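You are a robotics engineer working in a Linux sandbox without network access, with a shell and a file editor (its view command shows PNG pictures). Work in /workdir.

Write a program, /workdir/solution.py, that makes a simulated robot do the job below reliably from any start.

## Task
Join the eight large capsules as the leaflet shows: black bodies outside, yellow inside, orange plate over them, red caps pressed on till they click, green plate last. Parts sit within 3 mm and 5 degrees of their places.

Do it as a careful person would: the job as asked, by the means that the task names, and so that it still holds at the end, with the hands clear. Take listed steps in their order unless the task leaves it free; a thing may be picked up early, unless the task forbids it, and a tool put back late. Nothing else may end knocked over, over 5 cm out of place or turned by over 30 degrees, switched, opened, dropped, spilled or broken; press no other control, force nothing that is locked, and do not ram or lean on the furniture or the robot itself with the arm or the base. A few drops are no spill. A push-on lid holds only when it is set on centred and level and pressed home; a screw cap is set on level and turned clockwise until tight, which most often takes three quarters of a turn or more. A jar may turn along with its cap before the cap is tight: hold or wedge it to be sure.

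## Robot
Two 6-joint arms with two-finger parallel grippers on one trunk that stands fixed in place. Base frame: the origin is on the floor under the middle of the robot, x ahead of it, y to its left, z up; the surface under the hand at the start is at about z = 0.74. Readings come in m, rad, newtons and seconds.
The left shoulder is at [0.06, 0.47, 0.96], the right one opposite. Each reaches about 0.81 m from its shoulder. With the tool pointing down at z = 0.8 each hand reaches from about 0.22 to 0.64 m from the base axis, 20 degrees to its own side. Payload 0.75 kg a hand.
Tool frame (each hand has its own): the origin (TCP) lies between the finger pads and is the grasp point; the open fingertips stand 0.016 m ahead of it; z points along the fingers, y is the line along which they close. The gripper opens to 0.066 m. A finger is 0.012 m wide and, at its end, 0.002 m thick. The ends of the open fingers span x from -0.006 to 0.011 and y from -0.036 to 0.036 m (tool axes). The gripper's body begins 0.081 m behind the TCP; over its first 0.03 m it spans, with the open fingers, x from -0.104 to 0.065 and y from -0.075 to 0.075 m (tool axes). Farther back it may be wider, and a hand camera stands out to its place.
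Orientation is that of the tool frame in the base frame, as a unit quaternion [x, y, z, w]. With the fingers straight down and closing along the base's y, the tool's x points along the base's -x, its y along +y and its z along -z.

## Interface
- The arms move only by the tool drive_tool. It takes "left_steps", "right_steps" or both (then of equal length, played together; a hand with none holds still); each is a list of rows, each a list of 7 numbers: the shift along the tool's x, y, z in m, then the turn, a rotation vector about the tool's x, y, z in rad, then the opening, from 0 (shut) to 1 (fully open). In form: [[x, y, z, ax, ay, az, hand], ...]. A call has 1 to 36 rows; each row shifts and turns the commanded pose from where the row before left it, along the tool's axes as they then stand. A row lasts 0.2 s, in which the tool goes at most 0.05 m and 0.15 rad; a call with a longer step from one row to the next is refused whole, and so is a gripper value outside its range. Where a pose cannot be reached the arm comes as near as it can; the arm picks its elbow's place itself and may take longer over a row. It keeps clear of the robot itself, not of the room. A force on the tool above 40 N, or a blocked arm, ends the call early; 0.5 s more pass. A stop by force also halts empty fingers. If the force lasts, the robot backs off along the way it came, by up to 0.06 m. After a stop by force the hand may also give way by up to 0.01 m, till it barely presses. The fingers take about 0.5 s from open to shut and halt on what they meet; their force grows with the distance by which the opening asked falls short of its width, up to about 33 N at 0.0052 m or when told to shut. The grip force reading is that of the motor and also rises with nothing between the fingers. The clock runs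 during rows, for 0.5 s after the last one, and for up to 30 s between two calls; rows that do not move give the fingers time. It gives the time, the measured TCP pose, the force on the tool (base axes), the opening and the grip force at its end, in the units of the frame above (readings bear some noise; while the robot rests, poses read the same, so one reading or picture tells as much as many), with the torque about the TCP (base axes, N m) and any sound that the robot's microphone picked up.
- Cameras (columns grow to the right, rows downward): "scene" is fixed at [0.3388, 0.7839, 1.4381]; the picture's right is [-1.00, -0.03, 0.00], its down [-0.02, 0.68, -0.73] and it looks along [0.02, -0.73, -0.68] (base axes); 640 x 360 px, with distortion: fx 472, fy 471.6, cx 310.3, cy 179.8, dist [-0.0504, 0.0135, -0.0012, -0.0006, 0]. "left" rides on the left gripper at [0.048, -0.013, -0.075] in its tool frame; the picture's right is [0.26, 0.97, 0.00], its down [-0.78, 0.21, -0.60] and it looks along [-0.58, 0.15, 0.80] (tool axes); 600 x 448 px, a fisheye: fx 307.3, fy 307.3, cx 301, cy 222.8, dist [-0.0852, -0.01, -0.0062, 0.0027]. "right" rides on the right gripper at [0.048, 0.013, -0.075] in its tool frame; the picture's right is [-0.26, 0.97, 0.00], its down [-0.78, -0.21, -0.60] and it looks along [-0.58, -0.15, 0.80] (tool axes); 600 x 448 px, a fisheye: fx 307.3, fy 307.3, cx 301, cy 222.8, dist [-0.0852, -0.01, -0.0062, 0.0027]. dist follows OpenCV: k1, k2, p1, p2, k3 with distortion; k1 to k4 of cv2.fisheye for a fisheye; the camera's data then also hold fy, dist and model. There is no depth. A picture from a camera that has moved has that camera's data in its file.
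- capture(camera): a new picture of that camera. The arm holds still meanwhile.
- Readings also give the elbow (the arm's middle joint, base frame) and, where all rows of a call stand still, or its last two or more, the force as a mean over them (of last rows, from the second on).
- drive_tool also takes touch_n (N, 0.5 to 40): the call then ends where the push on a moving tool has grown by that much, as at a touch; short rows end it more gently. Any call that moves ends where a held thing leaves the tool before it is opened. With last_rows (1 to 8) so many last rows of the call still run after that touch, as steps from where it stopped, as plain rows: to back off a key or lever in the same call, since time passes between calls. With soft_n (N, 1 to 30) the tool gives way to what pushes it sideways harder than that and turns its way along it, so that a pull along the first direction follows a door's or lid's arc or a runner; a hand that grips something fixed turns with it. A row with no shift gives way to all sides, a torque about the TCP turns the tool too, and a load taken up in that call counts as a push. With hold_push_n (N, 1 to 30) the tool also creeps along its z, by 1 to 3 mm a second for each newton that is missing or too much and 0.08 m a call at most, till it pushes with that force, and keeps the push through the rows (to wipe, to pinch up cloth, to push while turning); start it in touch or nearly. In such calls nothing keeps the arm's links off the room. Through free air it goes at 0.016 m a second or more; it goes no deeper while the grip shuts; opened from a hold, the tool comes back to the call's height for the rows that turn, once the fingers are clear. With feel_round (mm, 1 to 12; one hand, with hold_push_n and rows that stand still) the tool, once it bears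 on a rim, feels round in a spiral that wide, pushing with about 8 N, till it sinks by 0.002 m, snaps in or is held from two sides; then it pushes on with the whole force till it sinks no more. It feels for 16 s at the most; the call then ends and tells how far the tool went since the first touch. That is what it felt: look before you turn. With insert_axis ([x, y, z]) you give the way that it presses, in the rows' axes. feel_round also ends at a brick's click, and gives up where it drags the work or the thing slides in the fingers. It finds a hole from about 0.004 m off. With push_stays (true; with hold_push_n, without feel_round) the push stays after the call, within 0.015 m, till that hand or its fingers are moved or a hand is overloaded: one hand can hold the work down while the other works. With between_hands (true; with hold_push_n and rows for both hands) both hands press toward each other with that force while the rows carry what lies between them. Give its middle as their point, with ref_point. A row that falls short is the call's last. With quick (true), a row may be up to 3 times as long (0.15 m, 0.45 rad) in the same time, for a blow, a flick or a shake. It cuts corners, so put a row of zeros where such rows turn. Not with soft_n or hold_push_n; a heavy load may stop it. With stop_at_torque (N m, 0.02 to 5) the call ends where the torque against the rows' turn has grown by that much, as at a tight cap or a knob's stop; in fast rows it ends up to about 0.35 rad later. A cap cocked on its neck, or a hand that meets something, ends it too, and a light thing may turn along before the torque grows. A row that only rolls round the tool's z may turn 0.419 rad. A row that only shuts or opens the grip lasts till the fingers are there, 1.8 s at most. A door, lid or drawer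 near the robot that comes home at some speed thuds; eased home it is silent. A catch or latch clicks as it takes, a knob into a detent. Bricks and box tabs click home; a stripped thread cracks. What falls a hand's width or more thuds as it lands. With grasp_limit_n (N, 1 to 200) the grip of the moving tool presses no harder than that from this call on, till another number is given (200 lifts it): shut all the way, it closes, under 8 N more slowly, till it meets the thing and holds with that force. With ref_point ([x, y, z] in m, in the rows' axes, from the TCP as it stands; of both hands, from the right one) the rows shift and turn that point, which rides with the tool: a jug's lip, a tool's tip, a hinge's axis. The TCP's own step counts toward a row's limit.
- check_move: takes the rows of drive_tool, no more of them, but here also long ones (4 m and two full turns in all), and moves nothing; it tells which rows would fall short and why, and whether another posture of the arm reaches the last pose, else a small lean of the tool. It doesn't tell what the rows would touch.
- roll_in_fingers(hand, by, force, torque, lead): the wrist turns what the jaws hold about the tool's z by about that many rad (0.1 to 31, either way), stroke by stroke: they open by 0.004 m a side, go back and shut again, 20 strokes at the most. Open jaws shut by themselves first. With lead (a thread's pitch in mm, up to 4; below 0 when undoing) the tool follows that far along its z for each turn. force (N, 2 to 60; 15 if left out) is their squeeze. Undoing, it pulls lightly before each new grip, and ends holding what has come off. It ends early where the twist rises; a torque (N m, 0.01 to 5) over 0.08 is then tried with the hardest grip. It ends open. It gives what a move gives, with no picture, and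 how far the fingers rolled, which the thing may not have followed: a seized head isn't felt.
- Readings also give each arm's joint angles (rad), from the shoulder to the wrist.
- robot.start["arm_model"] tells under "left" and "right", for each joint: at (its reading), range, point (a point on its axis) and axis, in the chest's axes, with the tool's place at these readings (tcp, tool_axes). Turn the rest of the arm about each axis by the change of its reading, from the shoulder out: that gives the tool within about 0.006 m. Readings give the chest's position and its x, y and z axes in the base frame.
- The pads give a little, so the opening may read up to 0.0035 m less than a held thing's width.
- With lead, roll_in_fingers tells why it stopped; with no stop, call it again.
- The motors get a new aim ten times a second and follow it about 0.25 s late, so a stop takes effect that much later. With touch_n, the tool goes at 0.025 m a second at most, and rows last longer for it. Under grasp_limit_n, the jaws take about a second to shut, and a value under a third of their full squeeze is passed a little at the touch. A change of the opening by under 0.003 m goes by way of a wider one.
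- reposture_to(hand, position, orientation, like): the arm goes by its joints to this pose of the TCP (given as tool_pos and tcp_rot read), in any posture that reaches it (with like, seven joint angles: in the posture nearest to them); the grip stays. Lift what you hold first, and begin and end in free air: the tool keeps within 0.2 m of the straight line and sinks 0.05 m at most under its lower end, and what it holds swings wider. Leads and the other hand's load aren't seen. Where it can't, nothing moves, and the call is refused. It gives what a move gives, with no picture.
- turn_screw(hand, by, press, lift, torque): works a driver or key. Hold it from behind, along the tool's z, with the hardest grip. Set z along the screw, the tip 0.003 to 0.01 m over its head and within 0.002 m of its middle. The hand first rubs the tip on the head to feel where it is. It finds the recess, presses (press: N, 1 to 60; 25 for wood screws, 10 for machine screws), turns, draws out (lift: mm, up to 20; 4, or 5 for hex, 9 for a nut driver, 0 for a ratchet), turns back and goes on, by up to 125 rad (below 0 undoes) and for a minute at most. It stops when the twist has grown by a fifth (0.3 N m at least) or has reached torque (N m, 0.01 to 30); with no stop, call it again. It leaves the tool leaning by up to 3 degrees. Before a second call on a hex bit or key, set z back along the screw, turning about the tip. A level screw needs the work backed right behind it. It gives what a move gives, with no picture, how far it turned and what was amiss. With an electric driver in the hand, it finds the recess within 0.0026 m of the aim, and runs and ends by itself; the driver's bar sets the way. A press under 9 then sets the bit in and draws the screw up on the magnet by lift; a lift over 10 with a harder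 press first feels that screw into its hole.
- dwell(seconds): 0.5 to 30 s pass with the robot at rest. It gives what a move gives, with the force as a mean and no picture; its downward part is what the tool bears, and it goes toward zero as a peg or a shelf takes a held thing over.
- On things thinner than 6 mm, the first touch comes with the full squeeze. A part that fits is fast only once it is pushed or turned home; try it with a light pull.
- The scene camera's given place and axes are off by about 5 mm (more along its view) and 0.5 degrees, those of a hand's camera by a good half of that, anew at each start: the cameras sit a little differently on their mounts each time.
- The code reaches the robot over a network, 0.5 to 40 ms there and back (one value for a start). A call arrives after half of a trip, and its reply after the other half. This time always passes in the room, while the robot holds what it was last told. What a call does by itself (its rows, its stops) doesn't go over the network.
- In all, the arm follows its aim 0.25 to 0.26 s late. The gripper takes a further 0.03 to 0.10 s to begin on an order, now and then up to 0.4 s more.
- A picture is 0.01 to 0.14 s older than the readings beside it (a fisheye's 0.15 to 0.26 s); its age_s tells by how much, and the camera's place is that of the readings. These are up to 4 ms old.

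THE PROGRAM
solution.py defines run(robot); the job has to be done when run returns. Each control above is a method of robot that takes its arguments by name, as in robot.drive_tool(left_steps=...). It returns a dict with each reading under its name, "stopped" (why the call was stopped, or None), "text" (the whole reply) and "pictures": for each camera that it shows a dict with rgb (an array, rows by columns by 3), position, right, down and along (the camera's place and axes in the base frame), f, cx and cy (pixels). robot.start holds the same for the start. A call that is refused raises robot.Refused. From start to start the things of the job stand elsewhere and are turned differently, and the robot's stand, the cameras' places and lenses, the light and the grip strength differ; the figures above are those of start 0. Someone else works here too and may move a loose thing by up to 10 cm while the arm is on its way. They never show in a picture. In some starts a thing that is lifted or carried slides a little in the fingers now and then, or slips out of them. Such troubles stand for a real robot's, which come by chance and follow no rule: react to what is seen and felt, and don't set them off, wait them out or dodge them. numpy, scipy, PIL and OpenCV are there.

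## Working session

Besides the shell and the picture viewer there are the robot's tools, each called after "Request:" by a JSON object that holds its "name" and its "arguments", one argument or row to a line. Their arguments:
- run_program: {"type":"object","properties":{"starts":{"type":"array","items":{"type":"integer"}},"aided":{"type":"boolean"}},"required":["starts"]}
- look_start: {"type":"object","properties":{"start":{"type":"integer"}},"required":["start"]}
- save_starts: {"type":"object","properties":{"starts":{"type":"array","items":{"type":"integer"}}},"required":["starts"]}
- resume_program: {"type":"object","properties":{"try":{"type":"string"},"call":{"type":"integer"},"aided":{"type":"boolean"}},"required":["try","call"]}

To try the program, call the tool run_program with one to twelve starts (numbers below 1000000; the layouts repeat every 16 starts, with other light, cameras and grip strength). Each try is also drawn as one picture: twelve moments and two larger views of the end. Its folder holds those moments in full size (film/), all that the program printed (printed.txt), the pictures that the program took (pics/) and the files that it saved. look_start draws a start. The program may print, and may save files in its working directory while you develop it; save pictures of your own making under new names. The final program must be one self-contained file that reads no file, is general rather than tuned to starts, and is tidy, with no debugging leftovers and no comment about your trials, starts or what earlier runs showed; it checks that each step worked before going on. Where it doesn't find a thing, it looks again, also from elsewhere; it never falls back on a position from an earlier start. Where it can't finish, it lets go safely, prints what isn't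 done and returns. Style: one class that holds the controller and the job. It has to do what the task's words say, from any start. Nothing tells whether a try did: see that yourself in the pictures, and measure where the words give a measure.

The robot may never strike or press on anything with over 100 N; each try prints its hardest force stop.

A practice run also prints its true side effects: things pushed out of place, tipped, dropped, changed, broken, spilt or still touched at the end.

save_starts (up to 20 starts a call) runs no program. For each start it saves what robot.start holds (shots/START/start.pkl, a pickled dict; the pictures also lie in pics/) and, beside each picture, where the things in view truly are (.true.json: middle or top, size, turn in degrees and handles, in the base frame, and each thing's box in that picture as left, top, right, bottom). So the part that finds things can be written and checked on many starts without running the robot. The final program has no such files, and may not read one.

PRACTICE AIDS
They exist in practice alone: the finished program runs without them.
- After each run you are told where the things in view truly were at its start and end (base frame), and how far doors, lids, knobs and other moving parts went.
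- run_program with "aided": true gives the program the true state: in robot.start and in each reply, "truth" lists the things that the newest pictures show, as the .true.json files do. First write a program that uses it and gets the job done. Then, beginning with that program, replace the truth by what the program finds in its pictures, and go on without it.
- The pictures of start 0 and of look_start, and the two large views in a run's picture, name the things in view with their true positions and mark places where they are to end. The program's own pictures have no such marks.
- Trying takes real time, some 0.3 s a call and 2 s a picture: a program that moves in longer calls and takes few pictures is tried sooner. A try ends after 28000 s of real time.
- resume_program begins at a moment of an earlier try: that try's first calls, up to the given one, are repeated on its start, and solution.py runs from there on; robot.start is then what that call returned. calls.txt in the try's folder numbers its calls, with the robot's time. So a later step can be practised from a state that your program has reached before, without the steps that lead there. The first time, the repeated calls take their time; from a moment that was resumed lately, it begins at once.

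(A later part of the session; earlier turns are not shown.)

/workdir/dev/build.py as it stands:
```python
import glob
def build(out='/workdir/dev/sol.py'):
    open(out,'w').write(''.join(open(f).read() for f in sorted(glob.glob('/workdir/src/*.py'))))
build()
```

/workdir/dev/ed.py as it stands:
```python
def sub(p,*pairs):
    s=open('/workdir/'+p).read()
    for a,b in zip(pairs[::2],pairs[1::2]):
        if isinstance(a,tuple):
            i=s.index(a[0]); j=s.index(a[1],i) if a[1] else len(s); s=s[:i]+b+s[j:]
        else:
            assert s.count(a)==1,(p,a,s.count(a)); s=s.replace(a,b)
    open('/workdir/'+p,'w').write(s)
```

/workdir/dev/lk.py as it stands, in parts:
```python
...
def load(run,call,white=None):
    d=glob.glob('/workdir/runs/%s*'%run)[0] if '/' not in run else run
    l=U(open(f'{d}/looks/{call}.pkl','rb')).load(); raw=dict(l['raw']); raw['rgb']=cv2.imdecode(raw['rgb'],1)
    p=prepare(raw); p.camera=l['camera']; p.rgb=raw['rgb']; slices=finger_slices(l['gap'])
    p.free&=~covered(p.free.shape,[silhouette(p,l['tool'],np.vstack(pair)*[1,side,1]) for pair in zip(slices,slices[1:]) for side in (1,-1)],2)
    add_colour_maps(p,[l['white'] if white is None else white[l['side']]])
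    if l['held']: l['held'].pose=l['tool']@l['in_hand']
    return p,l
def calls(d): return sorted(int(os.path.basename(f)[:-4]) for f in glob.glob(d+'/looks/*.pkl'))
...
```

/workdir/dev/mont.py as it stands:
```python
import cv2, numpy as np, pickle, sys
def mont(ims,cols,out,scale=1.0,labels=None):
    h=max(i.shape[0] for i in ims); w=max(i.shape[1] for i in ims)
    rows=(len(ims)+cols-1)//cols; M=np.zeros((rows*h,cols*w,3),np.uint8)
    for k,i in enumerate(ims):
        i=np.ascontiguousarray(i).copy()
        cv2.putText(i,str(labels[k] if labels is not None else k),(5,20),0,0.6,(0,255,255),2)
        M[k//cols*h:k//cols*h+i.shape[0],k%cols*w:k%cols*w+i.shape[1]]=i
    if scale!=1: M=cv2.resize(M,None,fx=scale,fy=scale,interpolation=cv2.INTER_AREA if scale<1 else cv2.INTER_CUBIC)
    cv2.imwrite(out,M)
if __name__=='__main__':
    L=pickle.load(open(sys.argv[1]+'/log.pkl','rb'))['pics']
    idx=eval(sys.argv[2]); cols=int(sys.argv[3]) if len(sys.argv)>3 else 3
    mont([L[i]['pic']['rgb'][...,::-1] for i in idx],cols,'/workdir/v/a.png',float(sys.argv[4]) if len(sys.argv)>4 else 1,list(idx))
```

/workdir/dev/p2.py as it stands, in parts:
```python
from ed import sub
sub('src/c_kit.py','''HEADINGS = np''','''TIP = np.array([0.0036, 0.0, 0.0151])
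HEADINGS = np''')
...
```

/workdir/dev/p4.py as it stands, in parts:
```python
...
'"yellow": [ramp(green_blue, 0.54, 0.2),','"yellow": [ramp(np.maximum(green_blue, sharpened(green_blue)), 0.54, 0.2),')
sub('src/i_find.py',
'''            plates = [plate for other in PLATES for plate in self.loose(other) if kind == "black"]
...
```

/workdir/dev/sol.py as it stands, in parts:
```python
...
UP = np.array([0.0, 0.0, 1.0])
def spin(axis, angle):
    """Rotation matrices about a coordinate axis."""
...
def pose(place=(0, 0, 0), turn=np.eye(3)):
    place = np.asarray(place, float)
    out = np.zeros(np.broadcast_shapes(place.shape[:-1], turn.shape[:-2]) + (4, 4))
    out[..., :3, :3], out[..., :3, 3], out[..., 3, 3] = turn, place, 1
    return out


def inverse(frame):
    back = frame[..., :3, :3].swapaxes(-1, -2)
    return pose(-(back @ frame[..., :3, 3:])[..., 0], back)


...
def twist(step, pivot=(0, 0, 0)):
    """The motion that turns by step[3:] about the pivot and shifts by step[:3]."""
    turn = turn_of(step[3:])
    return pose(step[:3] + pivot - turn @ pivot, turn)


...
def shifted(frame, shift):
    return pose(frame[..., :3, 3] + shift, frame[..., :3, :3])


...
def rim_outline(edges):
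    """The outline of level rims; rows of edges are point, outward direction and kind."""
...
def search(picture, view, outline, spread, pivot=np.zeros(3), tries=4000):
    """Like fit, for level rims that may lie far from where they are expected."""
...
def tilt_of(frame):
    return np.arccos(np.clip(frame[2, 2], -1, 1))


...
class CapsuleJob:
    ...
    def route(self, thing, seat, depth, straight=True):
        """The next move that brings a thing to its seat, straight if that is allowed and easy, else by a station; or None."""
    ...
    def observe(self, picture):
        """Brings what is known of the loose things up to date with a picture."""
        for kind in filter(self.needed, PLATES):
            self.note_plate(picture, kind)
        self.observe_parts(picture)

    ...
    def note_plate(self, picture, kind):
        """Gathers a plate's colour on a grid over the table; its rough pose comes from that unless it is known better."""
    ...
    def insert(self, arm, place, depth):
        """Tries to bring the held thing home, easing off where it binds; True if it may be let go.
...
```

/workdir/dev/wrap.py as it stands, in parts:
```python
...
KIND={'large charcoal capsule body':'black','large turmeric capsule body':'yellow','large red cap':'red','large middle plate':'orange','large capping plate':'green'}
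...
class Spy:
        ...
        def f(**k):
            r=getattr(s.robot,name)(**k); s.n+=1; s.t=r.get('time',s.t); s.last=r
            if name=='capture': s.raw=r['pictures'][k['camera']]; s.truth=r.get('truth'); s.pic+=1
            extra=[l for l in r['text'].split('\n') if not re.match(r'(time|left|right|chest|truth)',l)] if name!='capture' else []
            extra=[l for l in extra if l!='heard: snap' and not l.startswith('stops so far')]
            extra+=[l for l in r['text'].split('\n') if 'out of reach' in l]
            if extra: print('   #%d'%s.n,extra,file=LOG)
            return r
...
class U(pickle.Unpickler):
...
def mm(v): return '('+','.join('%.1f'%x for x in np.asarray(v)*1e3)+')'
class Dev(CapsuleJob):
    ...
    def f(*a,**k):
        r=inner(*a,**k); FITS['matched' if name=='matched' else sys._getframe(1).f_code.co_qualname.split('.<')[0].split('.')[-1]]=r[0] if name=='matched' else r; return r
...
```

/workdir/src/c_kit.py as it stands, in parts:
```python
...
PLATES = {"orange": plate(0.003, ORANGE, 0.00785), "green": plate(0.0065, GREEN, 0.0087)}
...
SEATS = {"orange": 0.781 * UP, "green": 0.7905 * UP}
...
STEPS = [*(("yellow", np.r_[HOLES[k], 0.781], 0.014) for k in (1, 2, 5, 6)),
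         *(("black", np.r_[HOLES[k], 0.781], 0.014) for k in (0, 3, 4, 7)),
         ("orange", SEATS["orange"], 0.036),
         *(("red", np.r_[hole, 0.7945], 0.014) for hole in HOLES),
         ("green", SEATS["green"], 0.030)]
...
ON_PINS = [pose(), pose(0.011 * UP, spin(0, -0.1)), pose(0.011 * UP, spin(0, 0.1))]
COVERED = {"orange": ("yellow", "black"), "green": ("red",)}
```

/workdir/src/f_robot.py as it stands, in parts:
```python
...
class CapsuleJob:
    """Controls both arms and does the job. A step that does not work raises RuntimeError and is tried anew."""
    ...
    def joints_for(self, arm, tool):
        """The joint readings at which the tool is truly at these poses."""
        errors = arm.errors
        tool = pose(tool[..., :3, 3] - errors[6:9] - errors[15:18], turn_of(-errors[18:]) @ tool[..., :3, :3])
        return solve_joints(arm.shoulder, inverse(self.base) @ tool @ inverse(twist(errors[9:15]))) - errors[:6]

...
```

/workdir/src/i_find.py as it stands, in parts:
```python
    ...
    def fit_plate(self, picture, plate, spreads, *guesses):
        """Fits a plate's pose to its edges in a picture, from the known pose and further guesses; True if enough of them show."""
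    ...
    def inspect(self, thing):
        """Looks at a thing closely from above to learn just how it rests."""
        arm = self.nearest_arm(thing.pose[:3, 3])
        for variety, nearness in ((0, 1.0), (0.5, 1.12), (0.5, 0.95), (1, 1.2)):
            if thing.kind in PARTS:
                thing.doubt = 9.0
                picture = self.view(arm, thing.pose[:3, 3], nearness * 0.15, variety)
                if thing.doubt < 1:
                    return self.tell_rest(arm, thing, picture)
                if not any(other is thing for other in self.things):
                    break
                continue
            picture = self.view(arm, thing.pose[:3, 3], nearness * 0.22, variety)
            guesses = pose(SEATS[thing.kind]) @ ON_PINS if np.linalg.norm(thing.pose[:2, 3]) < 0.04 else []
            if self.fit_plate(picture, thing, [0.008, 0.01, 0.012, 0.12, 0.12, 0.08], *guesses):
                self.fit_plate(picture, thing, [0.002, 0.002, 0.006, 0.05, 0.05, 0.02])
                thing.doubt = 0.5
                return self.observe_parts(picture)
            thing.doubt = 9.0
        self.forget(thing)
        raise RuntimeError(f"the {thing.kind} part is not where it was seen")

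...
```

```bash
cd /workdir; awk '$1>=716 && $1<=780 || /#7[0-9][0-9]/' runs/036_start84/dev.log | cut -c1-420; ls runs/036_start84; sed -n '745,778p' runs/036_start84/calls.txt | cut -c1-220
```

```text
 716  1166   is_seated False sc 25 sh 0.18 true-est(0.0,0.0,12.5) tilt 5/0
 716  1166   LOOSEN (0.4,-0.2,13.1) tilt -1.3
 722  1182   settle n 1 (0.9,0.4,2.0)
 727  1188    held at right [8, 5, -3] y 35 ('(0.0,-1.0,15.5)', 2)
 732  1195   is_seated False sc 24 sh 0.18 true-est(0.0,0.0,9.5) tilt 6/0
 734  1199   is_seated False sc 24 sh 0.17 true-est(0.0,0.0,9.5) tilt 6/0
 736  1206   is_seated False sc 17 sh 0.13 true-est(0.0,0.0,9.5) tilt 6/0
 738  1211   is_seated False sc 15 sh 0.13 true-est(0.0,0.0,9.5) tilt 6/0
 738  1211 SETBACK do_step the green part is not in its seat
 739  1213 STEP 17 green
 741  1218   is_seated False sc 14 sh 0.11 true-est(0.0,0.0,9.5) tilt 6/0
 743  1220   is_seated False sc 16 sh 0.13 true-est(0.0,0.0,9.5) tilt 6/0
 745  1224   is_seated False sc 17 sh 0.12 true-est(0.0,0.0,9.5) tilt 6/0
 747  1227   is_seated False sc 11 sh 0.09 true-est(0.0,0.0,9.5) tilt 6/0
 747  1227   LOOSEN (0.3,-0.2,9.0) tilt -4.0
 761  1251   settle n 9 (3.5,0.5,6.7)
 766  1262    held at right [5, 2, 10] y 41 ('(0.0,1.0,-0.5)', 0)
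   #768 ["right hand out of reach, approached as far as the arm can: row 1 (row 1: the arm can't take that pose from this posture; short by 0.0 m and 0.07 rad)"]
 771  1270   is_seated True sc 19 sh 0.22 true-est(0.0,0.0,-0.5) tilt 0/0
 771  1270   seated true-est(0.0,0.0,-0.5) tilt 0/0
 773  1279   LOOSEN (-0.3,-0.4,0.0) tilt -0.4
   #776 ['stopped in row 5 (right hand): the force on the tool passed its limit at 40 N (the readings are from after the stop); the commanded pose is now the measured one']
 776  1287 SETBACK trial the right arm was stopped: stopped in row 5 (right hand): the force on the tool passed its limit at 40 N (the readings are from after the stop); the commanded pose is now the measured one
 779  1292   is_seated False sc 21 sh 0.19 true-est(-4.0,-2.0,-0.5) tilt 0/0
calls.txt
dev.log
film
film.png
looks
pics
printed.txt
solution.py
state_148_t256.60.pkl
state_174_t300.40.pkl
state_210_t345.60.pkl
state_243_t404.80.pkl
state_278_t469.00.pkl
state_309_t523.80.pkl
state_337_t573.10.pkl
state_381_t643.00.pkl
state_38_t80.20.pkl
state_410_t684.30.pkl
state_443_t731.90.pkl
state_474_t787.80.pkl
state_505_t830.90.pkl
state_535_t874.70.pkl
state_568_t926.80.pkl
state_597_t975.40.pkl
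state_629_t1021.80.pkl
state_739_t1212.60.pkl
state_93_t174.90.pkl
745 1223.5 s capture
746 1226.8 s drive_tool
747 1226.8 s capture
748 1234.8 s drive_tool
749 1237.1 s drive_tool
750 1237.1 s capture
751 1239.1 s drive_tool
752 1239.1 s capture
753 1240.7 s drive_tool
754 1242.1 s drive_tool
755 1243.4 s drive_tool
756 1244.7 s drive_tool
757 1246.1 s drive_tool
758 1247.4 s drive_tool
759 1248.7 s drive_tool
760 1250.1 s drive_tool
761 1251.4 s drive_tool
762 1252.1 s drive_tool
763 1259.2 s drive_tool
764 1260.4 s drive_tool
765 1262.5 s drive_tool
766 1262.5 s capture
767 1263.3 s drive_tool
768 1265.7 s drive_tool
769 1267.5 s drive_tool
770 1270.3 s drive_tool
771 1270.3 s capture
772 1272.4 s drive_tool
773 1278.6 s drive_tool
774 1285.6 s drive_tool
775 1285.6 s capture
776 1287.1 s drive_tool
777 1288.9 s drive_tool
778 1291.5 s drive_tool
```

```bash
cd /workdir/dev; python lk.py 036_start92 986,989n 2 1; python - <<'E'
from lk import *
np.set_printoptions(precision=2)
d='/workdir/runs/036_start84'
st=sorted(glob.glob(d+'/state_*.pkl'),key=lambda f:int(f.split('state_')[-1].split('_')[0]))
job=CapsuleJob.__new__(CapsuleJob); job.__dict__.update(U(open(st[-1],'rb')).load()); arm=job.arms[1]
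print(arm.sag, arm.errors[:6])
for c in calls(d):
    if c>=700:
        l=U(open(f'{d}/looks/{c}.pkl','rb')).load(); print(c,l['caller'],l['side'],job.joints_for(arm,l['tool']),mm(l['tool'][:3,3]))
E
```

```text
[ 0.   -0.03  0.03  0.01 -0.02 -0.  ] [ 0.01  0.    0.   -0.    0.02 -0.02]
703 open_hand right [0.61 0.89 0.99 0.33 1.04 2.08] (0.6,-43.1,819.9)
708 view right [0.65 0.83 0.9  0.31 1.18 2.17] (-13.5,-22.2,880.2)
711 view right [ 0.88  0.94  0.71 -0.28  1.26 -2.19] (-21.7,13.6,877.5)
714 view right [0.62 1.04 0.49 0.35 1.51 1.82] (-2.0,-25.7,882.3)
716 view right [ 0.92  1.09  0.42 -0.37  1.45 -1.93] (-21.0,20.5,874.2)
719 reach_for right [0.63 0.91 0.98 0.68 0.87 1.9 ] (0.3,24.8,843.0)
721 reach_for right [0.63 0.97 0.98 0.71 0.84 1.85] (0.7,26.3,814.5)
727 open_hand right [0.63 0.97 0.97 0.74 0.86 1.84] (0.2,26.5,816.6)
732 view right [0.64 0.88 0.81 0.33 1.27 2.04] (-11.8,-22.3,880.6)
734 view right [ 0.78  0.94  0.62 -0.14  1.3   0.56] (10.9,-9.7,897.2)
736 view right [ 0.87  1.    0.56 -0.22  1.37 -2.23] (-18.2,13.9,880.4)
738 view right [ 0.72  0.95  0.59  0.06  1.29 -0.18] (14.9,-2.6,899.4)
741 view right [ 0.86  1.    0.57 -0.22  1.35 -2.23] (-16.4,14.4,881.6)
743 view right [ 0.83  0.85  0.88 -0.13  1.12 -2.64] (-23.0,5.8,875.7)
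745 view right [ 0.89  1.01  0.54 -0.3   1.38 -2.07] (-19.7,17.4,885.8)
747 view right [ 0.81  0.82  0.92 -0.09  1.09 -2.79] (-22.0,2.1,880.3)
750 reach_for right [0.65 0.9  0.98 0.59 0.87 1.95] (-0.1,22.4,841.5)
752 reach_for right [0.65 0.96 0.97 0.64 0.81 1.89] (4.4,28.2,817.0)
766 open_hand right [0.65 0.97 0.98 0.74 0.89 1.81] (-18.1,32.4,810.1)
771 view right [0.67 0.8  1.1  0.32 1.03 2.14] (-32.8,-28.9,839.9)
775 reach_for right [0.6  0.98 0.93 0.6  0.85 1.96] (25.1,2.7,809.5)
779 view right [0.67 0.91 0.83 0.3  1.28 2.05] (-26.7,-22.0,854.8)
782 view right [ 0.94  1.12  0.43 -0.4   1.48 -1.92] (-32.5,20.3,859.6)
784 view right [ 0.83  0.84  0.93 -0.11  1.11 -2.79] (-31.3,0.4,861.4)
786 view right [ 0.9   0.93  0.74 -0.3   1.27 -2.17] (-29.1,10.2,870.9)
```

View /workdir/v/a.png

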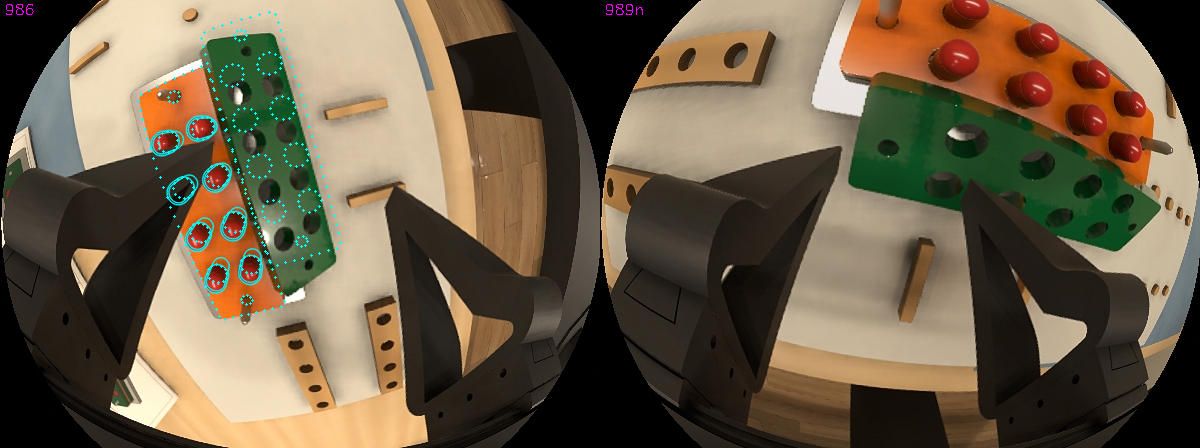

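```bash
cd /workdir; python - <<'E'
import glob,re,collections,numpy as np
c=collections.Counter(); bad=[]
for f in sorted(glob.glob('runs/03[3-6]*/dev.log')):
    for l in open(f):
        m=re.search(r'settle n (\d+) \((.*)\)',l)
        if m:
            n=int(m.group(1)); v=np.array(eval(m.group(2))); c[n]+=1
            if n>=7 or abs(v[2])>3: bad.append((f[5:16],l.split()[0],n,v.tolist()))
print(sorted(c.items()))
for b in bad: print(b)
E
cd dev; python - <<'E'
from lk import *
np.set_printoptions(precision=3)
S=[]
for f in glob.glob('/workdir/runs/03[56]*/state_*.pkl'):
    s=U(open(f,'rb')).load(); S+=[a.sag for a in s['arms']]
S=np.array(S); print(np.percentile(S,[0,1,50,99,100],axis=0))
E
```

```text
[(0, 359), (1, 499), (2, 522), (3, 373), (4, 242), (5, 170), (6, 109), (7, 66), (8, 49), (9, 79)]
('033_start33', '130', 9, [0.8, -0.2, 0.8])
('033_start33', '591', 9, [-0.0, 1.3, -1.0])
('033_start33', '653', 9, [1.3, 0.6, 1.0])
('033_start33', '760', 8, [-0.0, 0.1, 0.2])
('033_start34', '442', 9, [-0.0, -2.2, -2.2])
('033_start34', '695', 9, [0.9, -1.4, 0.8])
('033_start35', '183', 9, [0.1, -0.5, -0.8])
('033_start35', '361', 9, [-1.3, 1.4, -1.8])
('033_start35', '401', 7, [-0.3, 0.2, 0.3])
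('033_start35', '437', 9, [1.2, -2.7, 2.1])
('033_start37', '183', 9, [-1.9, 2.1, -3.5])
('033_start37', '478', 7, [-0.2, -1.1, 0.7])
('033_start37', '744', 9, [1.4, -0.4, 0.4])
('033_start39', '506', 7, [0.3, 0.7, 0.7])
('033_start40', '178', 8, [0.3, -0.6, 1.1])
('033_start40', '217', 8, [-0.1, 0.4, -0.7])
('033_start40', '290', 9, [1.1, -2.1, 1.7])
('033_start40', '423', 8, [0.3, 0.7, 2.5])
('033_start40', '498', 9, [1.4, 0.5, 2.1])
('033_start40', '514', 7, [0.3, 0.2, 1.5])
('033_start40', '1279', 7, [-1.1, -1.0, -0.2])
('033_start41', '90', 9, [0.1, 1.5, 0.3])
('033_start41', '229', 9, [1.7, 0.7, 0.9])
('033_start41', '381', 8, [0.4, 0.4, -0.7])
('033_start41', '510', 8, [0.9, 1.1, 3.0])
('033_start42', '241', 7, [-0.2, -0.4, 0.5])
('033_start42', '484', 9, [-1.1, -0.1, -1.1])
('033_start42', '573', 8, [-0.1, -0.1, -0.0])
('033_start42', '600', 8, [-0.7, 1.0, -1.1])
('033_start42', '715', 7, [-0.3, -0.2, -0.9])
('033_start43', '92', 7, [0.5, -0.0, 1.0])
('033_start43', '229', 8, [0.6, 0.5, 0.8])
('033_start43', '324', 9, [0.9, -0.5, -0.0])
('033_start43', '391', 9, [-0.9, -0.5, -0.3])
('033_start43', '560', 7, [0.4, 0.3, 1.1])
('033_start43', '710', 9, [-1.5, -0.6, 0.0])
('033_start44', '409', 8, [-0.7, -0.4, -1.6])
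('033_start44', '619', 9, [-0.3, -1.9, -2.8])
('033_start45', '161', 9, [-1.1, 0.1, -0.1])
('033_start45', '497', 7, [0.4, -0.7, 0.7])
('033_start45', '627', 7, [0.2, -0.4, -0.2])
('033_start45', '664', 9, [1.3, 0.7, 0.8])
('033_start45', '822', 9, [-2.2, -0.8, -3.3])
('033_start46', '79', 7, [-0.3, -0.5, -1.0])
('033_start46', '98', 9, [0.1, 2.4, -2.0])
('033_start46', '125', 7, [0.2, 0.0, -1.6])
('033_start46', '232', 9, [1.2, -1.5, 2.0])
('033_start46', '337', 9, [1.6, -1.0, -0.4])
('033_start46', '612', 7, [1.0, 0.6, 1.1])
('034_start50', '63', 8, [0.9, 0.0, 0.9])
('034_start50', '154', 7, [-0.3, 0.1, -1.7])
('034_start50', '226', 9, [0.4, -1.5, 1.6])
('034_start51', '209', 8, [-0.5, 0.3, -1.9])
('034_start51', '245', 9, [0.1, -0.8, -0.1])
('034_start52', '212', 8, [-0.2, -0.8, 0.2])
('034_start52', '238', 9, [-1.1, 1.2, -0.9])
('034_start53', '155', 8, [0.9, -0.7, 0.5])
('034_start53', '285', 7, [-0.0, -0.2, 0.2])
('034_start55', '65', 8, [-0.6, 0.4, 0.8])
('034_start55', '159', 9, [-0.3, -1.1, 0.8])
('034_start56', '271', 9, [2.1, -1.4, 1.6])
('034_start58', '179', 9, [0.3, 0.0, 0.3])
('034_start59', '204', 9, [-0.8, -1.5, -0.3])
('034_start59', '301', 9, [-1.3, -3.6, -2.2])
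('034_start60', '125', 9, [1.0, -0.5, 1.4])
('034_start61', '142', 7, [-0.3, 0.5, 0.7])
('034_start61', '243', 9, [2.2, 0.8, 2.2])
('034_start61', '340', 8, [-0.3, -0.5, -0.2])
('034_start62', '218', 9, [-0.4, 0.9, -3.0])
('034_start62', '252', 8, [0.6, -0.1, 0.8])
('035_start65', '107', 7, [1.3, -1.1, 0.4])
('035_start65', '157', 7, [0.1, -0.6, 0.3])
('035_start65', '821', 7, [0.5, 0.5, -0.8])
('035_start66', '99', 7, [-1.3, 0.6, -3.1])
('035_start66', '245', 7, [0.3, 0.7, -0.2])
('035_start66', '671', 8, [-0.4, -0.1, 0.2])
('035_start66', '814', 8, [-0.9, -0.2, -2.1])
('035_start67', '100', 7, [-0.6, 0.1, -0.8])
('035_start67', '167', 8, [0.7, -0.8, 0.6])
('035_start67', '201', 9, [0.9, -1.0, 2.5])
('035_start67', '293', 9, [2.0, -1.1, 1.5])
('035_start67', '310', 9, [1.0, -2.0, 1.7])
('035_start67', '421', 7, [-0.1, 0.0, -0.5])
('035_start67', '748', 7, [0.4, -0.5, 0.6])
('035_start67', '791', 9, [1.3, 1.2, 1.7])
('035_start67', '855', 9, [1.0, 0.6, 1.0])
('035_start67', '919', 9, [-1.7, -1.5, -3.2])
('035_start67', '981', 7, [0.4, 0.7, 1.4])
('035_start68', '89', 7, [-0.8, -0.1, -1.1])
('035_start68', '126', 8, [-0.3, -0.0, -0.2])
('035_start68', '188', 7, [-0.1, -0.6, 0.7])
('035_start68', '373', 9, [-0.7, -0.1, 0.3])
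('035_start68', '414', 8, [-0.0, 0.2, 0.1])
('035_start68', '587', 7, [-0.3, 0.2, -0.8])
('035_start68', '634', 7, [0.4, 0.3, 0.1])
('035_start68', '753', 9, [-0.7, 0.9, 1.1])
('035_start69', '121', 7, [0.0, 0.3, 1.6])
('035_start69', '219', 9, [1.0, -0.3, 0.6])
('035_start69', '256', 7, [-0.1, 0.7, -1.5])
('035_start69', '291', 9, [0.4, -1.1, -0.5])
('035_start69', '471', 7, [-0.5, 0.9, -2.0])
('035_start69', '508', 7, [0.2, 0.2, -0.1])
('035_start69', '666', 9, [0.1, 0.2, 0.9])
('035_start69', '762', 9, [0.1, -0.4, 0.4])
('035_start69', '853', 9, [2.1, -1.0, 4.5])
('035_start69', '1016', 8, [-0.5, 0.8, -1.9])
('035_start71', '126', 7, [0.0, 0.3, -0.1])
('035_start71', '259', 9, [-1.1, 0.6, -0.7])
('035_start71', '320', 7, [0.9, 0.6, 1.1])
('035_start71', '702', 9, [0.7, 0.5, 1.2])
('035_start71', '983', 9, [3.1, -3.2, 6.9])
('035_start72', '150', 9, [1.0, -0.7, 0.6])
('035_start72', '284', 7, [-0.3, -0.6, -0.7])
('035_start72', '389', 8, [-0.6, -0.0, 0.2])
('035_start72', '733', 7, [0.4, 0.8, -0.2])
('035_start74', '211', 7, [-0.1, -0.3, -0.1])
('035_start74', '655', 8, [-0.8, -0.7, -0.7])
('035_start74', '716', 8, [-0.6, 0.1, -0.3])
('035_start75', '95', 9, [1.3, -2.4, 4.3])
('035_start75', '400', 9, [0.2, -0.2, 0.6])
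('035_start75', '481', 7, [0.7, 0.9, 0.8])
('035_start75', '497', 8, [-0.1, -0.7, -0.8])
('035_start75', '538', 7, [1.8, 0.3, 1.5])
('035_start75', '1011', 8, [0.8, 0.6, 1.8])
('035_start76', '89', 8, [0.1, -0.2, 0.2])
('035_start76', '182', 9, [-1.5, -0.9, -0.0])
('035_start76', '330', 9, [-2.4, 1.2, -1.6])
('035_start76', '558', 7, [0.3, 0.1, 0.1])
('035_start76', '751', 9, [0.4, -1.2, 0.7])
('035_start76', '931', 8, [0.9, -0.8, 2.3])
('035_start76', '1006', 7, [-0.3, 0.0, 1.1])
('035_start76', '1126', 8, [0.6, -0.3, 0.2])
('035_start77', '331', 7, [-0.3, -0.5, -0.0])
('035_start77', '370', 9, [-2.8, 2.8, -6.1])
('035_start77', '531', 9, [-0.6, -0.4, -1.0])
('035_start77', '1010', 7, [-0.3, 0.5, -0.4])
('035_start78', '90', 8, [0.5, -0.8, 2.0])
('035_start78', '316', 7, [0.4, -0.5, 2.1])
('036_start80', '80', 7, [0.1, -0.9, 0.8])
('036_start80', '172', 8, [0.6, -0.1, 0.1])
('036_start80', '207', 9, [-0.6, 0.1, -0.1])
('036_start80', '242', 9, [1.1, -0.1, 0.6])
('036_start80', '455', 8, [0.5, -0.6, 3.0])
('036_start80', '592', 8, [0.3, -0.6, 2.1])
('036_start80', '631', 7, [-0.6, -1.4, -3.6])
('036_start81', '322', 8, [-0.2, 0.7, -1.2])
('036_start81', '421', 8, [0.4, -0.3, 1.1])
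('036_start81', '487', 7, [0.6, 0.5, 0.5])
('036_start81', '748', 7, [0.1, 0.1, -0.5])
('036_start83', '118', 7, [0.8, -0.2, 0.0])
('036_start83', '141', 7, [0.7, 0.1, 0.5])
('036_start83', '194', 9, [1.4, -0.8, 0.5])
('036_start83', '409', 8, [-0.5, -0.0, -0.3])
('036_start83', '443', 7, [-0.8, -0.3, -1.0])
('036_start83', '477', 9, [-0.6, -1.4, -1.0])
('036_start83', '564', 8, [0.5, 0.1, 1.2])
('036_start83', '788', 8, [-0.2, -1.0, -1.3])
('036_start84', '201', 9, [0.4, 1.4, -0.8])
('036_start84', '761', 9, [3.5, 0.5, 6.7])
('036_start85', '95', 9, [-3.1, 1.6, -2.2])
('036_start85', '255', 7, [0.7, -0.3, 0.4])
('036_start85', '290', 8, [0.8, 0.3, 0.6])
('036_start85', '436', 7, [-0.4, 1.1, -1.7])
('036_start85', '477', 9, [1.7, -2.3, 3.2])
('036_start86', '123', 7, [0.6, -0.7, 0.5])
('036_start86', '211', 9, [1.0, -0.0, 0.2])
('036_start87', '306', 8, [0.4, 0.3, 0.4])
('036_start87', '380', 7, [-1.2, -0.3, -2.0])
('036_start87', '649', 7, [-0.2, 0.7, 0.3])
('036_start90', '87', 9, [-1.2, -0.1, -0.5])
('036_start90', '123', 9, [-1.5, -0.2, -1.0])
('036_start90', '188', 9, [-1.4, 0.2, -0.7])
('036_start90', '391', 7, [-0.4, 0.3, 0.6])
('036_start90', '427', 7, [-0.1, -0.1, 0.0])
('036_start90', '538', 8, [0.3, -0.1, -0.8])
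('036_start91', '202', 7, [-0.7, -0.8, -0.3])
('036_start91', '692', 7, [1.1, -0.4, -0.1])
('036_start92', '51', 7, [-0.9, -0.4, -0.1])
('036_start92', '168', 7, [-0.1, 0.7, -1.2])
('036_start92', '203', 8, [0.3, -0.1, -2.3])
('036_start92', '270', 8, [-0.8, 0.7, -1.3])
('036_start92', '787', 9, [-0.6, 0.3, -0.9])
('036_start93', '86', 7, [1.0, -0.1, 1.5])
('036_start93', '248', 8, [0.8, -0.4, 0.3])
('036_start93', '281', 9, [3.4, 0.9, 2.6])
('036_start93', '412', 9, [1.8, 0.1, 0.8])
('036_start93', '443', 8, [0.2, -0.9, -0.4])
('036_start93', '461', 9, [1.1, 0.4, 0.6])
('036_start93', '502', 7, [0.4, -0.3, -0.1])
('036_start93', '573', 9, [1.4, 0.3, 1.3])
('036_start93', '622', 9, [-1.5, -1.2, -2.6])
('036_start93', '1026', 8, [-1.5, -0.6, -0.7])
('036_start94', '296', 8, [-0.5, 0.8, -2.1])
('036_start94', '846', 9, [1.2, -2.3, 3.0])
[[-0.009 -0.03  -0.012 -0.02  -0.022 -0.013]
 [-0.007 -0.024 -0.009 -0.016 -0.016 -0.011]
 [ 0.    -0.011  0.005 -0.001 -0.004  0.   ]
 [ 0.008 -0.003  0.023  0.014  0.004  0.012]
 [ 0.01   0.019  0.033  0.018  0.006  0.021]]
```

```bash
cd /workdir/dev; cat > e45.py <<'E'
from lk import *
d='/workdir/runs/036_start92'
st=sorted(glob.glob(d+'/state_*.pkl'),key=lambda f:int(f.split('state_')[-1].split('_')[0]))
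job=CapsuleJob.__new__(CapsuleJob); job.__dict__.update(U(open(st[-3],'rb')).load())
th=[t for t in job.things if t.kind=='green'][0]; job.reply=None
for c in (986,992,997,1036,1042,1047,1052):
    p,l=load(d,c); job.observe(p); th.doubt=9; job.note_plate(p,'green'); rough=th.pose; s=''
    for roll in (0,.35,-.35,.7,-.7):
        g=shifted(rough@pose(turn=spin(1,roll)),0.02*abs(roll)*UP)
        f=search(p,inverse(p.camera)@g,rim_outline(th.shape.edges),np.diag([0.008, 0.01, 0.012, 0.12, 0.12, 0.08])); q=g@twist(f.step)
        s+=' | %d %.2f %s %d'%(f.score,f.share,mm(q[:3,3]),np.degrees(tilt_of(q)))
    print(c,mm(rough[:3,3]),s)
E
python e45.py
```

```text
986 (-52.0,-16.0,765.0)  | 43 0.28 (-50.5,-14.9,759.6) 0 | 24 0.15 (-52.1,-15.5,773.5) 17 | 83 0.49 (-52.4,-14.9,774.7) 36 | 18 0.11 (-42.0,-15.3,779.7) 55 | 86 0.50 (-52.4,-14.9,775.0) 36
992 (-52.0,-20.0,765.0)  | 40 0.31 (-50.5,-15.9,762.8) 0 | 22 0.15 (-51.7,-18.2,775.1) 18 | 58 0.42 (-52.5,-14.7,774.4) 35 | 23 0.13 (-41.4,-15.1,780.0) 54 | 62 0.46 (-52.5,-14.5,775.4) 36
997 (-52.0,-16.0,765.0)  | 39 0.28 (-50.6,-16.8,762.9) 0 | 26 0.18 (-52.1,-14.3,774.9) 16 | 62 0.42 (-52.6,-14.6,774.7) 35 | 22 0.13 (-42.4,-15.4,781.6) 53 | 66 0.45 (-52.6,-14.5,775.1) 36
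1036 (-52.0,-16.0,765.0)  | 39 0.27 (-51.2,-16.3,753.7) 1 | 26 0.17 (-52.3,-15.6,768.3) 19 | 81 0.49 (-52.6,-14.7,774.1) 36 | 17 0.10 (-50.6,-14.3,783.2) 37 | 83 0.50 (-52.6,-14.6,774.5) 36
1042 (-52.0,-16.0,765.0)  | 41 0.32 (-50.2,-16.6,760.8) 0 | 26 0.19 (-51.8,-15.5,774.6) 17 | 57 0.42 (-52.2,-14.8,773.9) 35 | 23 0.14 (-42.0,-13.7,780.6) 54 | 61 0.46 (-52.2,-14.5,775.3) 36
1047 (-52.0,-16.0,765.0)  | 43 0.35 (-50.5,-16.5,760.5) 0 | 26 0.19 (-52.0,-15.2,774.2) 18 | 58 0.44 (-52.5,-14.5,774.5) 35 | 22 0.14 (-43.3,-14.4,783.2) 53 | 61 0.46 (-52.5,-14.1,776.4) 36
1052 (-52.0,-20.0,765.0)  | 42 0.34 (-50.5,-17.0,760.3) 0 | 23 0.16 (-52.2,-20.6,775.4) 18 | 58 0.43 (-52.4,-14.8,774.3) 35 | 23 0.14 (-42.2,-13.7,781.4) 55 | 59 0.45 (-52.5,-14.5,775.9) 37
```

```bash
cd /workdir; python - <<'E'
import sys; sys.path.insert(0,'dev')
from ed import sub
sub('src/c_kit.py','COVERED = {','''# How else a plate may lie, from flat on the table: propped up along a side or at an end, or on top of the fixture.
PROPPED = [*(pose(0.02 * abs(roll) * UP, spin(1, roll)) for roll in (-0.7, -0.35, 0.35, 0.7)),
           *(pose(0.02 * UP, spin(0, tilt)) for tilt in (-0.25, 0.25)), pose(0.045 * UP)]
COVERED = {''')
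sub('src/i_find.py','''            guesses = pose(SEATS[thing.kind]) @ ON_PINS if np.linalg.norm(thing.pose[:2, 3]) < 0.04 else []
            if self.fit_plate(picture, thing, [0.008, 0.01, 0.012, 0.12, 0.12, 0.08], *guesses):
''','''            guesses = [*thing.pose @ PROPPED, *pose(SEATS[thing.kind]) @ ON_PINS]
            if self.fit_plate(picture, thing, [0.008, 0.01, 0.012, 0.12, 0.12, 0.08], *guesses):
''')
E
cd dev; python build.py; cat > e46.py <<'E'
from lk import *
from multiprocessing import Pool
def one(d):
    out=[]; st=sorted(glob.glob(d+'/state_*.pkl'),key=lambda f:int(f.split('state_')[-1].split('_')[0])); step=None
    for line in open(d+'/dev.log'):
        w=line.split()
        if len(w)>3 and w[2]=='STEP': step,at=w[4],int(w[0])
        if len(w)>3 and w[2]=='inspect' and step in PLATES:
            c=int(w[0]); job=CapsuleJob.__new__(CapsuleJob); job.__dict__.update(U(open([f for f in st if int(f.split('state_')[-1].split('_')[0])<=c][-1],'rb')).load())
            p,l=load(d,c); tr=[t for t in l['truth'] if KIND.get(t['name'])==step]
            if not tr: continue
            q=np.array(tr[0]['centre'])-l['O']; job.things=l['things']; th=[t for t in job.things if t.kind==step]
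            if not th or np.linalg.norm((th[0].pose[:3,3]-q)[:2])>0.04: continue
            th=th[0]; rough=pose(np.r_[np.round(q[:2]/.004)*.004+.003,.765],spin(2,np.round((tr[0]['yaw']+90)/5)*np.pi/36)); r=[]
            for guesses in ([],[*rough @ PROPPED, *pose(SEATS[step]) @ ON_PINS]):
                th.pose=rough; ok=job.fit_plate(p,th,[0.008, 0.01, 0.012, 0.12, 0.12, 0.08], *guesses); ok and job.fit_plate(p,th,[0.002, 0.002, 0.006, 0.05, 0.05, 0.02])
                r.append((ok,round(np.linalg.norm(th.pose[:3,3]-q)*1e3,1),round(np.degrees(tilt_of(th.pose))-tr[0]['tilt'])))
            out.append((d[-11:],c,step,tr[0]['tilt'],r))
    return out
with Pool(2) as P_: R=sum(P_.map(one,sorted(glob.glob('/workdir/runs/03[356]*'))),[])
print(len(R))
for r in R:
    if any(not ok or e>4 or abs(t)>3 for ok,e,t in r[-1]): print(r[:4],[(bool(a),float(b),c) for a,b,c in r[-1]])
E
python e46.py; cat > /tmp/t.py <<'E'
import sys; sys.path.insert(0,'/workdir/dev')
from lk import *
d='/workdir/runs/036_start92'
st=sorted(glob.glob(d+'/state_*.pkl'),key=lambda f:int(f.split('state_')[-1].split('_')[0]))
job=CapsuleJob.__new__(CapsuleJob); job.__dict__.update(U(open(st[-3],'rb')).load())
th=[t for t in job.things if t.kind=='green'][0]
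for name,P0 in [('lean',pose((-.053,-.015,.775),spin(1,-.645))),('far lean',pose((.053,-.015,.775),spin(1,.645))),('lean 50',pose((-.048,.03,.779),spin(1,-.87))),('lean 20',pose((-.068,.03,.768),spin(1,-.35))),('on caps',pose((-.012,.0,.812),spin(2,.5))),('on pins',pose((-.006,.005,.8205))),('end',pose((-.1,.02,.778),spin(2,1.3)@spin(0,-.2))),('on caps rolled',pose((-.03,.0,.802),spin(1,-.4)))]:
    th.pose=P0; m=job.route(th,*STEPS[17][1:])
    print(name,m and (m.arm.side,round(m.cost,1),m.final,m.way.width,np.round((m.start@inverse(m.grip))[:3,2],2).tolist()))
E
python /tmp/t.py
```

```text
166
('033_start33', 784, 'green', 18) [(True, 3.5, -6), (True, 3.5, -1)]
('033_start42', 916, 'green', 7) [(True, 5.2, -4), (True, 0.7, -1)]
('033_start46', 311, 'orange', 0) [(True, 4.1, 1), (True, 4.1, 1)]
('036_start85', 775, 'green', 0) [(True, 5.5, 1), (True, 5.5, 1)]
('036_start92', 986, 'green', 37) [(True, 15.8, -36), (True, 0.6, 0)]
('036_start92', 992, 'green', 37) [(True, 11.6, -35), (True, 0.7, 0)]
('036_start92', 997, 'green', 37) [(True, 11.7, -34), (True, 0.7, -1)]
('036_start92', 1036, 'green', 37) [(True, 21.9, -37), (True, 0.8, 0)]
('036_start92', 1042, 'green', 37) [(True, 14.4, -36), (True, 0.9, 0)]
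('036_start92', 1047, 'green', 37) [(True, 14.9, -36), (True, 1.6, 0)]
('036_start92', 1052, 'green', 37) [(True, 15.1, -36), (True, 1.0, 0)]
('036_start92', 1057, 'green', 37) [(True, 14.8, -36), (True, 0.8, -1)]
lean ('left', np.float64(8.2), False, 0.038, [0.73, -0.0, -0.68])
far lean None
lean 50 ('left', np.float64(8.4), False, 0.038, [0.42, 0.0, -0.91])
lean 20 ('left', np.float64(7.9), False, 0.038, [0.57, -0.0, -0.82])
on caps ('left', np.float64(0.1), True, np.float64(0.058), [0.24, -0.44, -0.87])
on pins ('left', np.float64(0.1), True, np.float64(0.058), [-0.0, -0.5, -0.87])
end ('left', np.float64(0.6), True, np.float64(0.058), [0.57, -0.16, -0.8])
on caps rolled ('left', np.float64(8.0), False, 0.038, [0.54, -0.0, -0.84])
```

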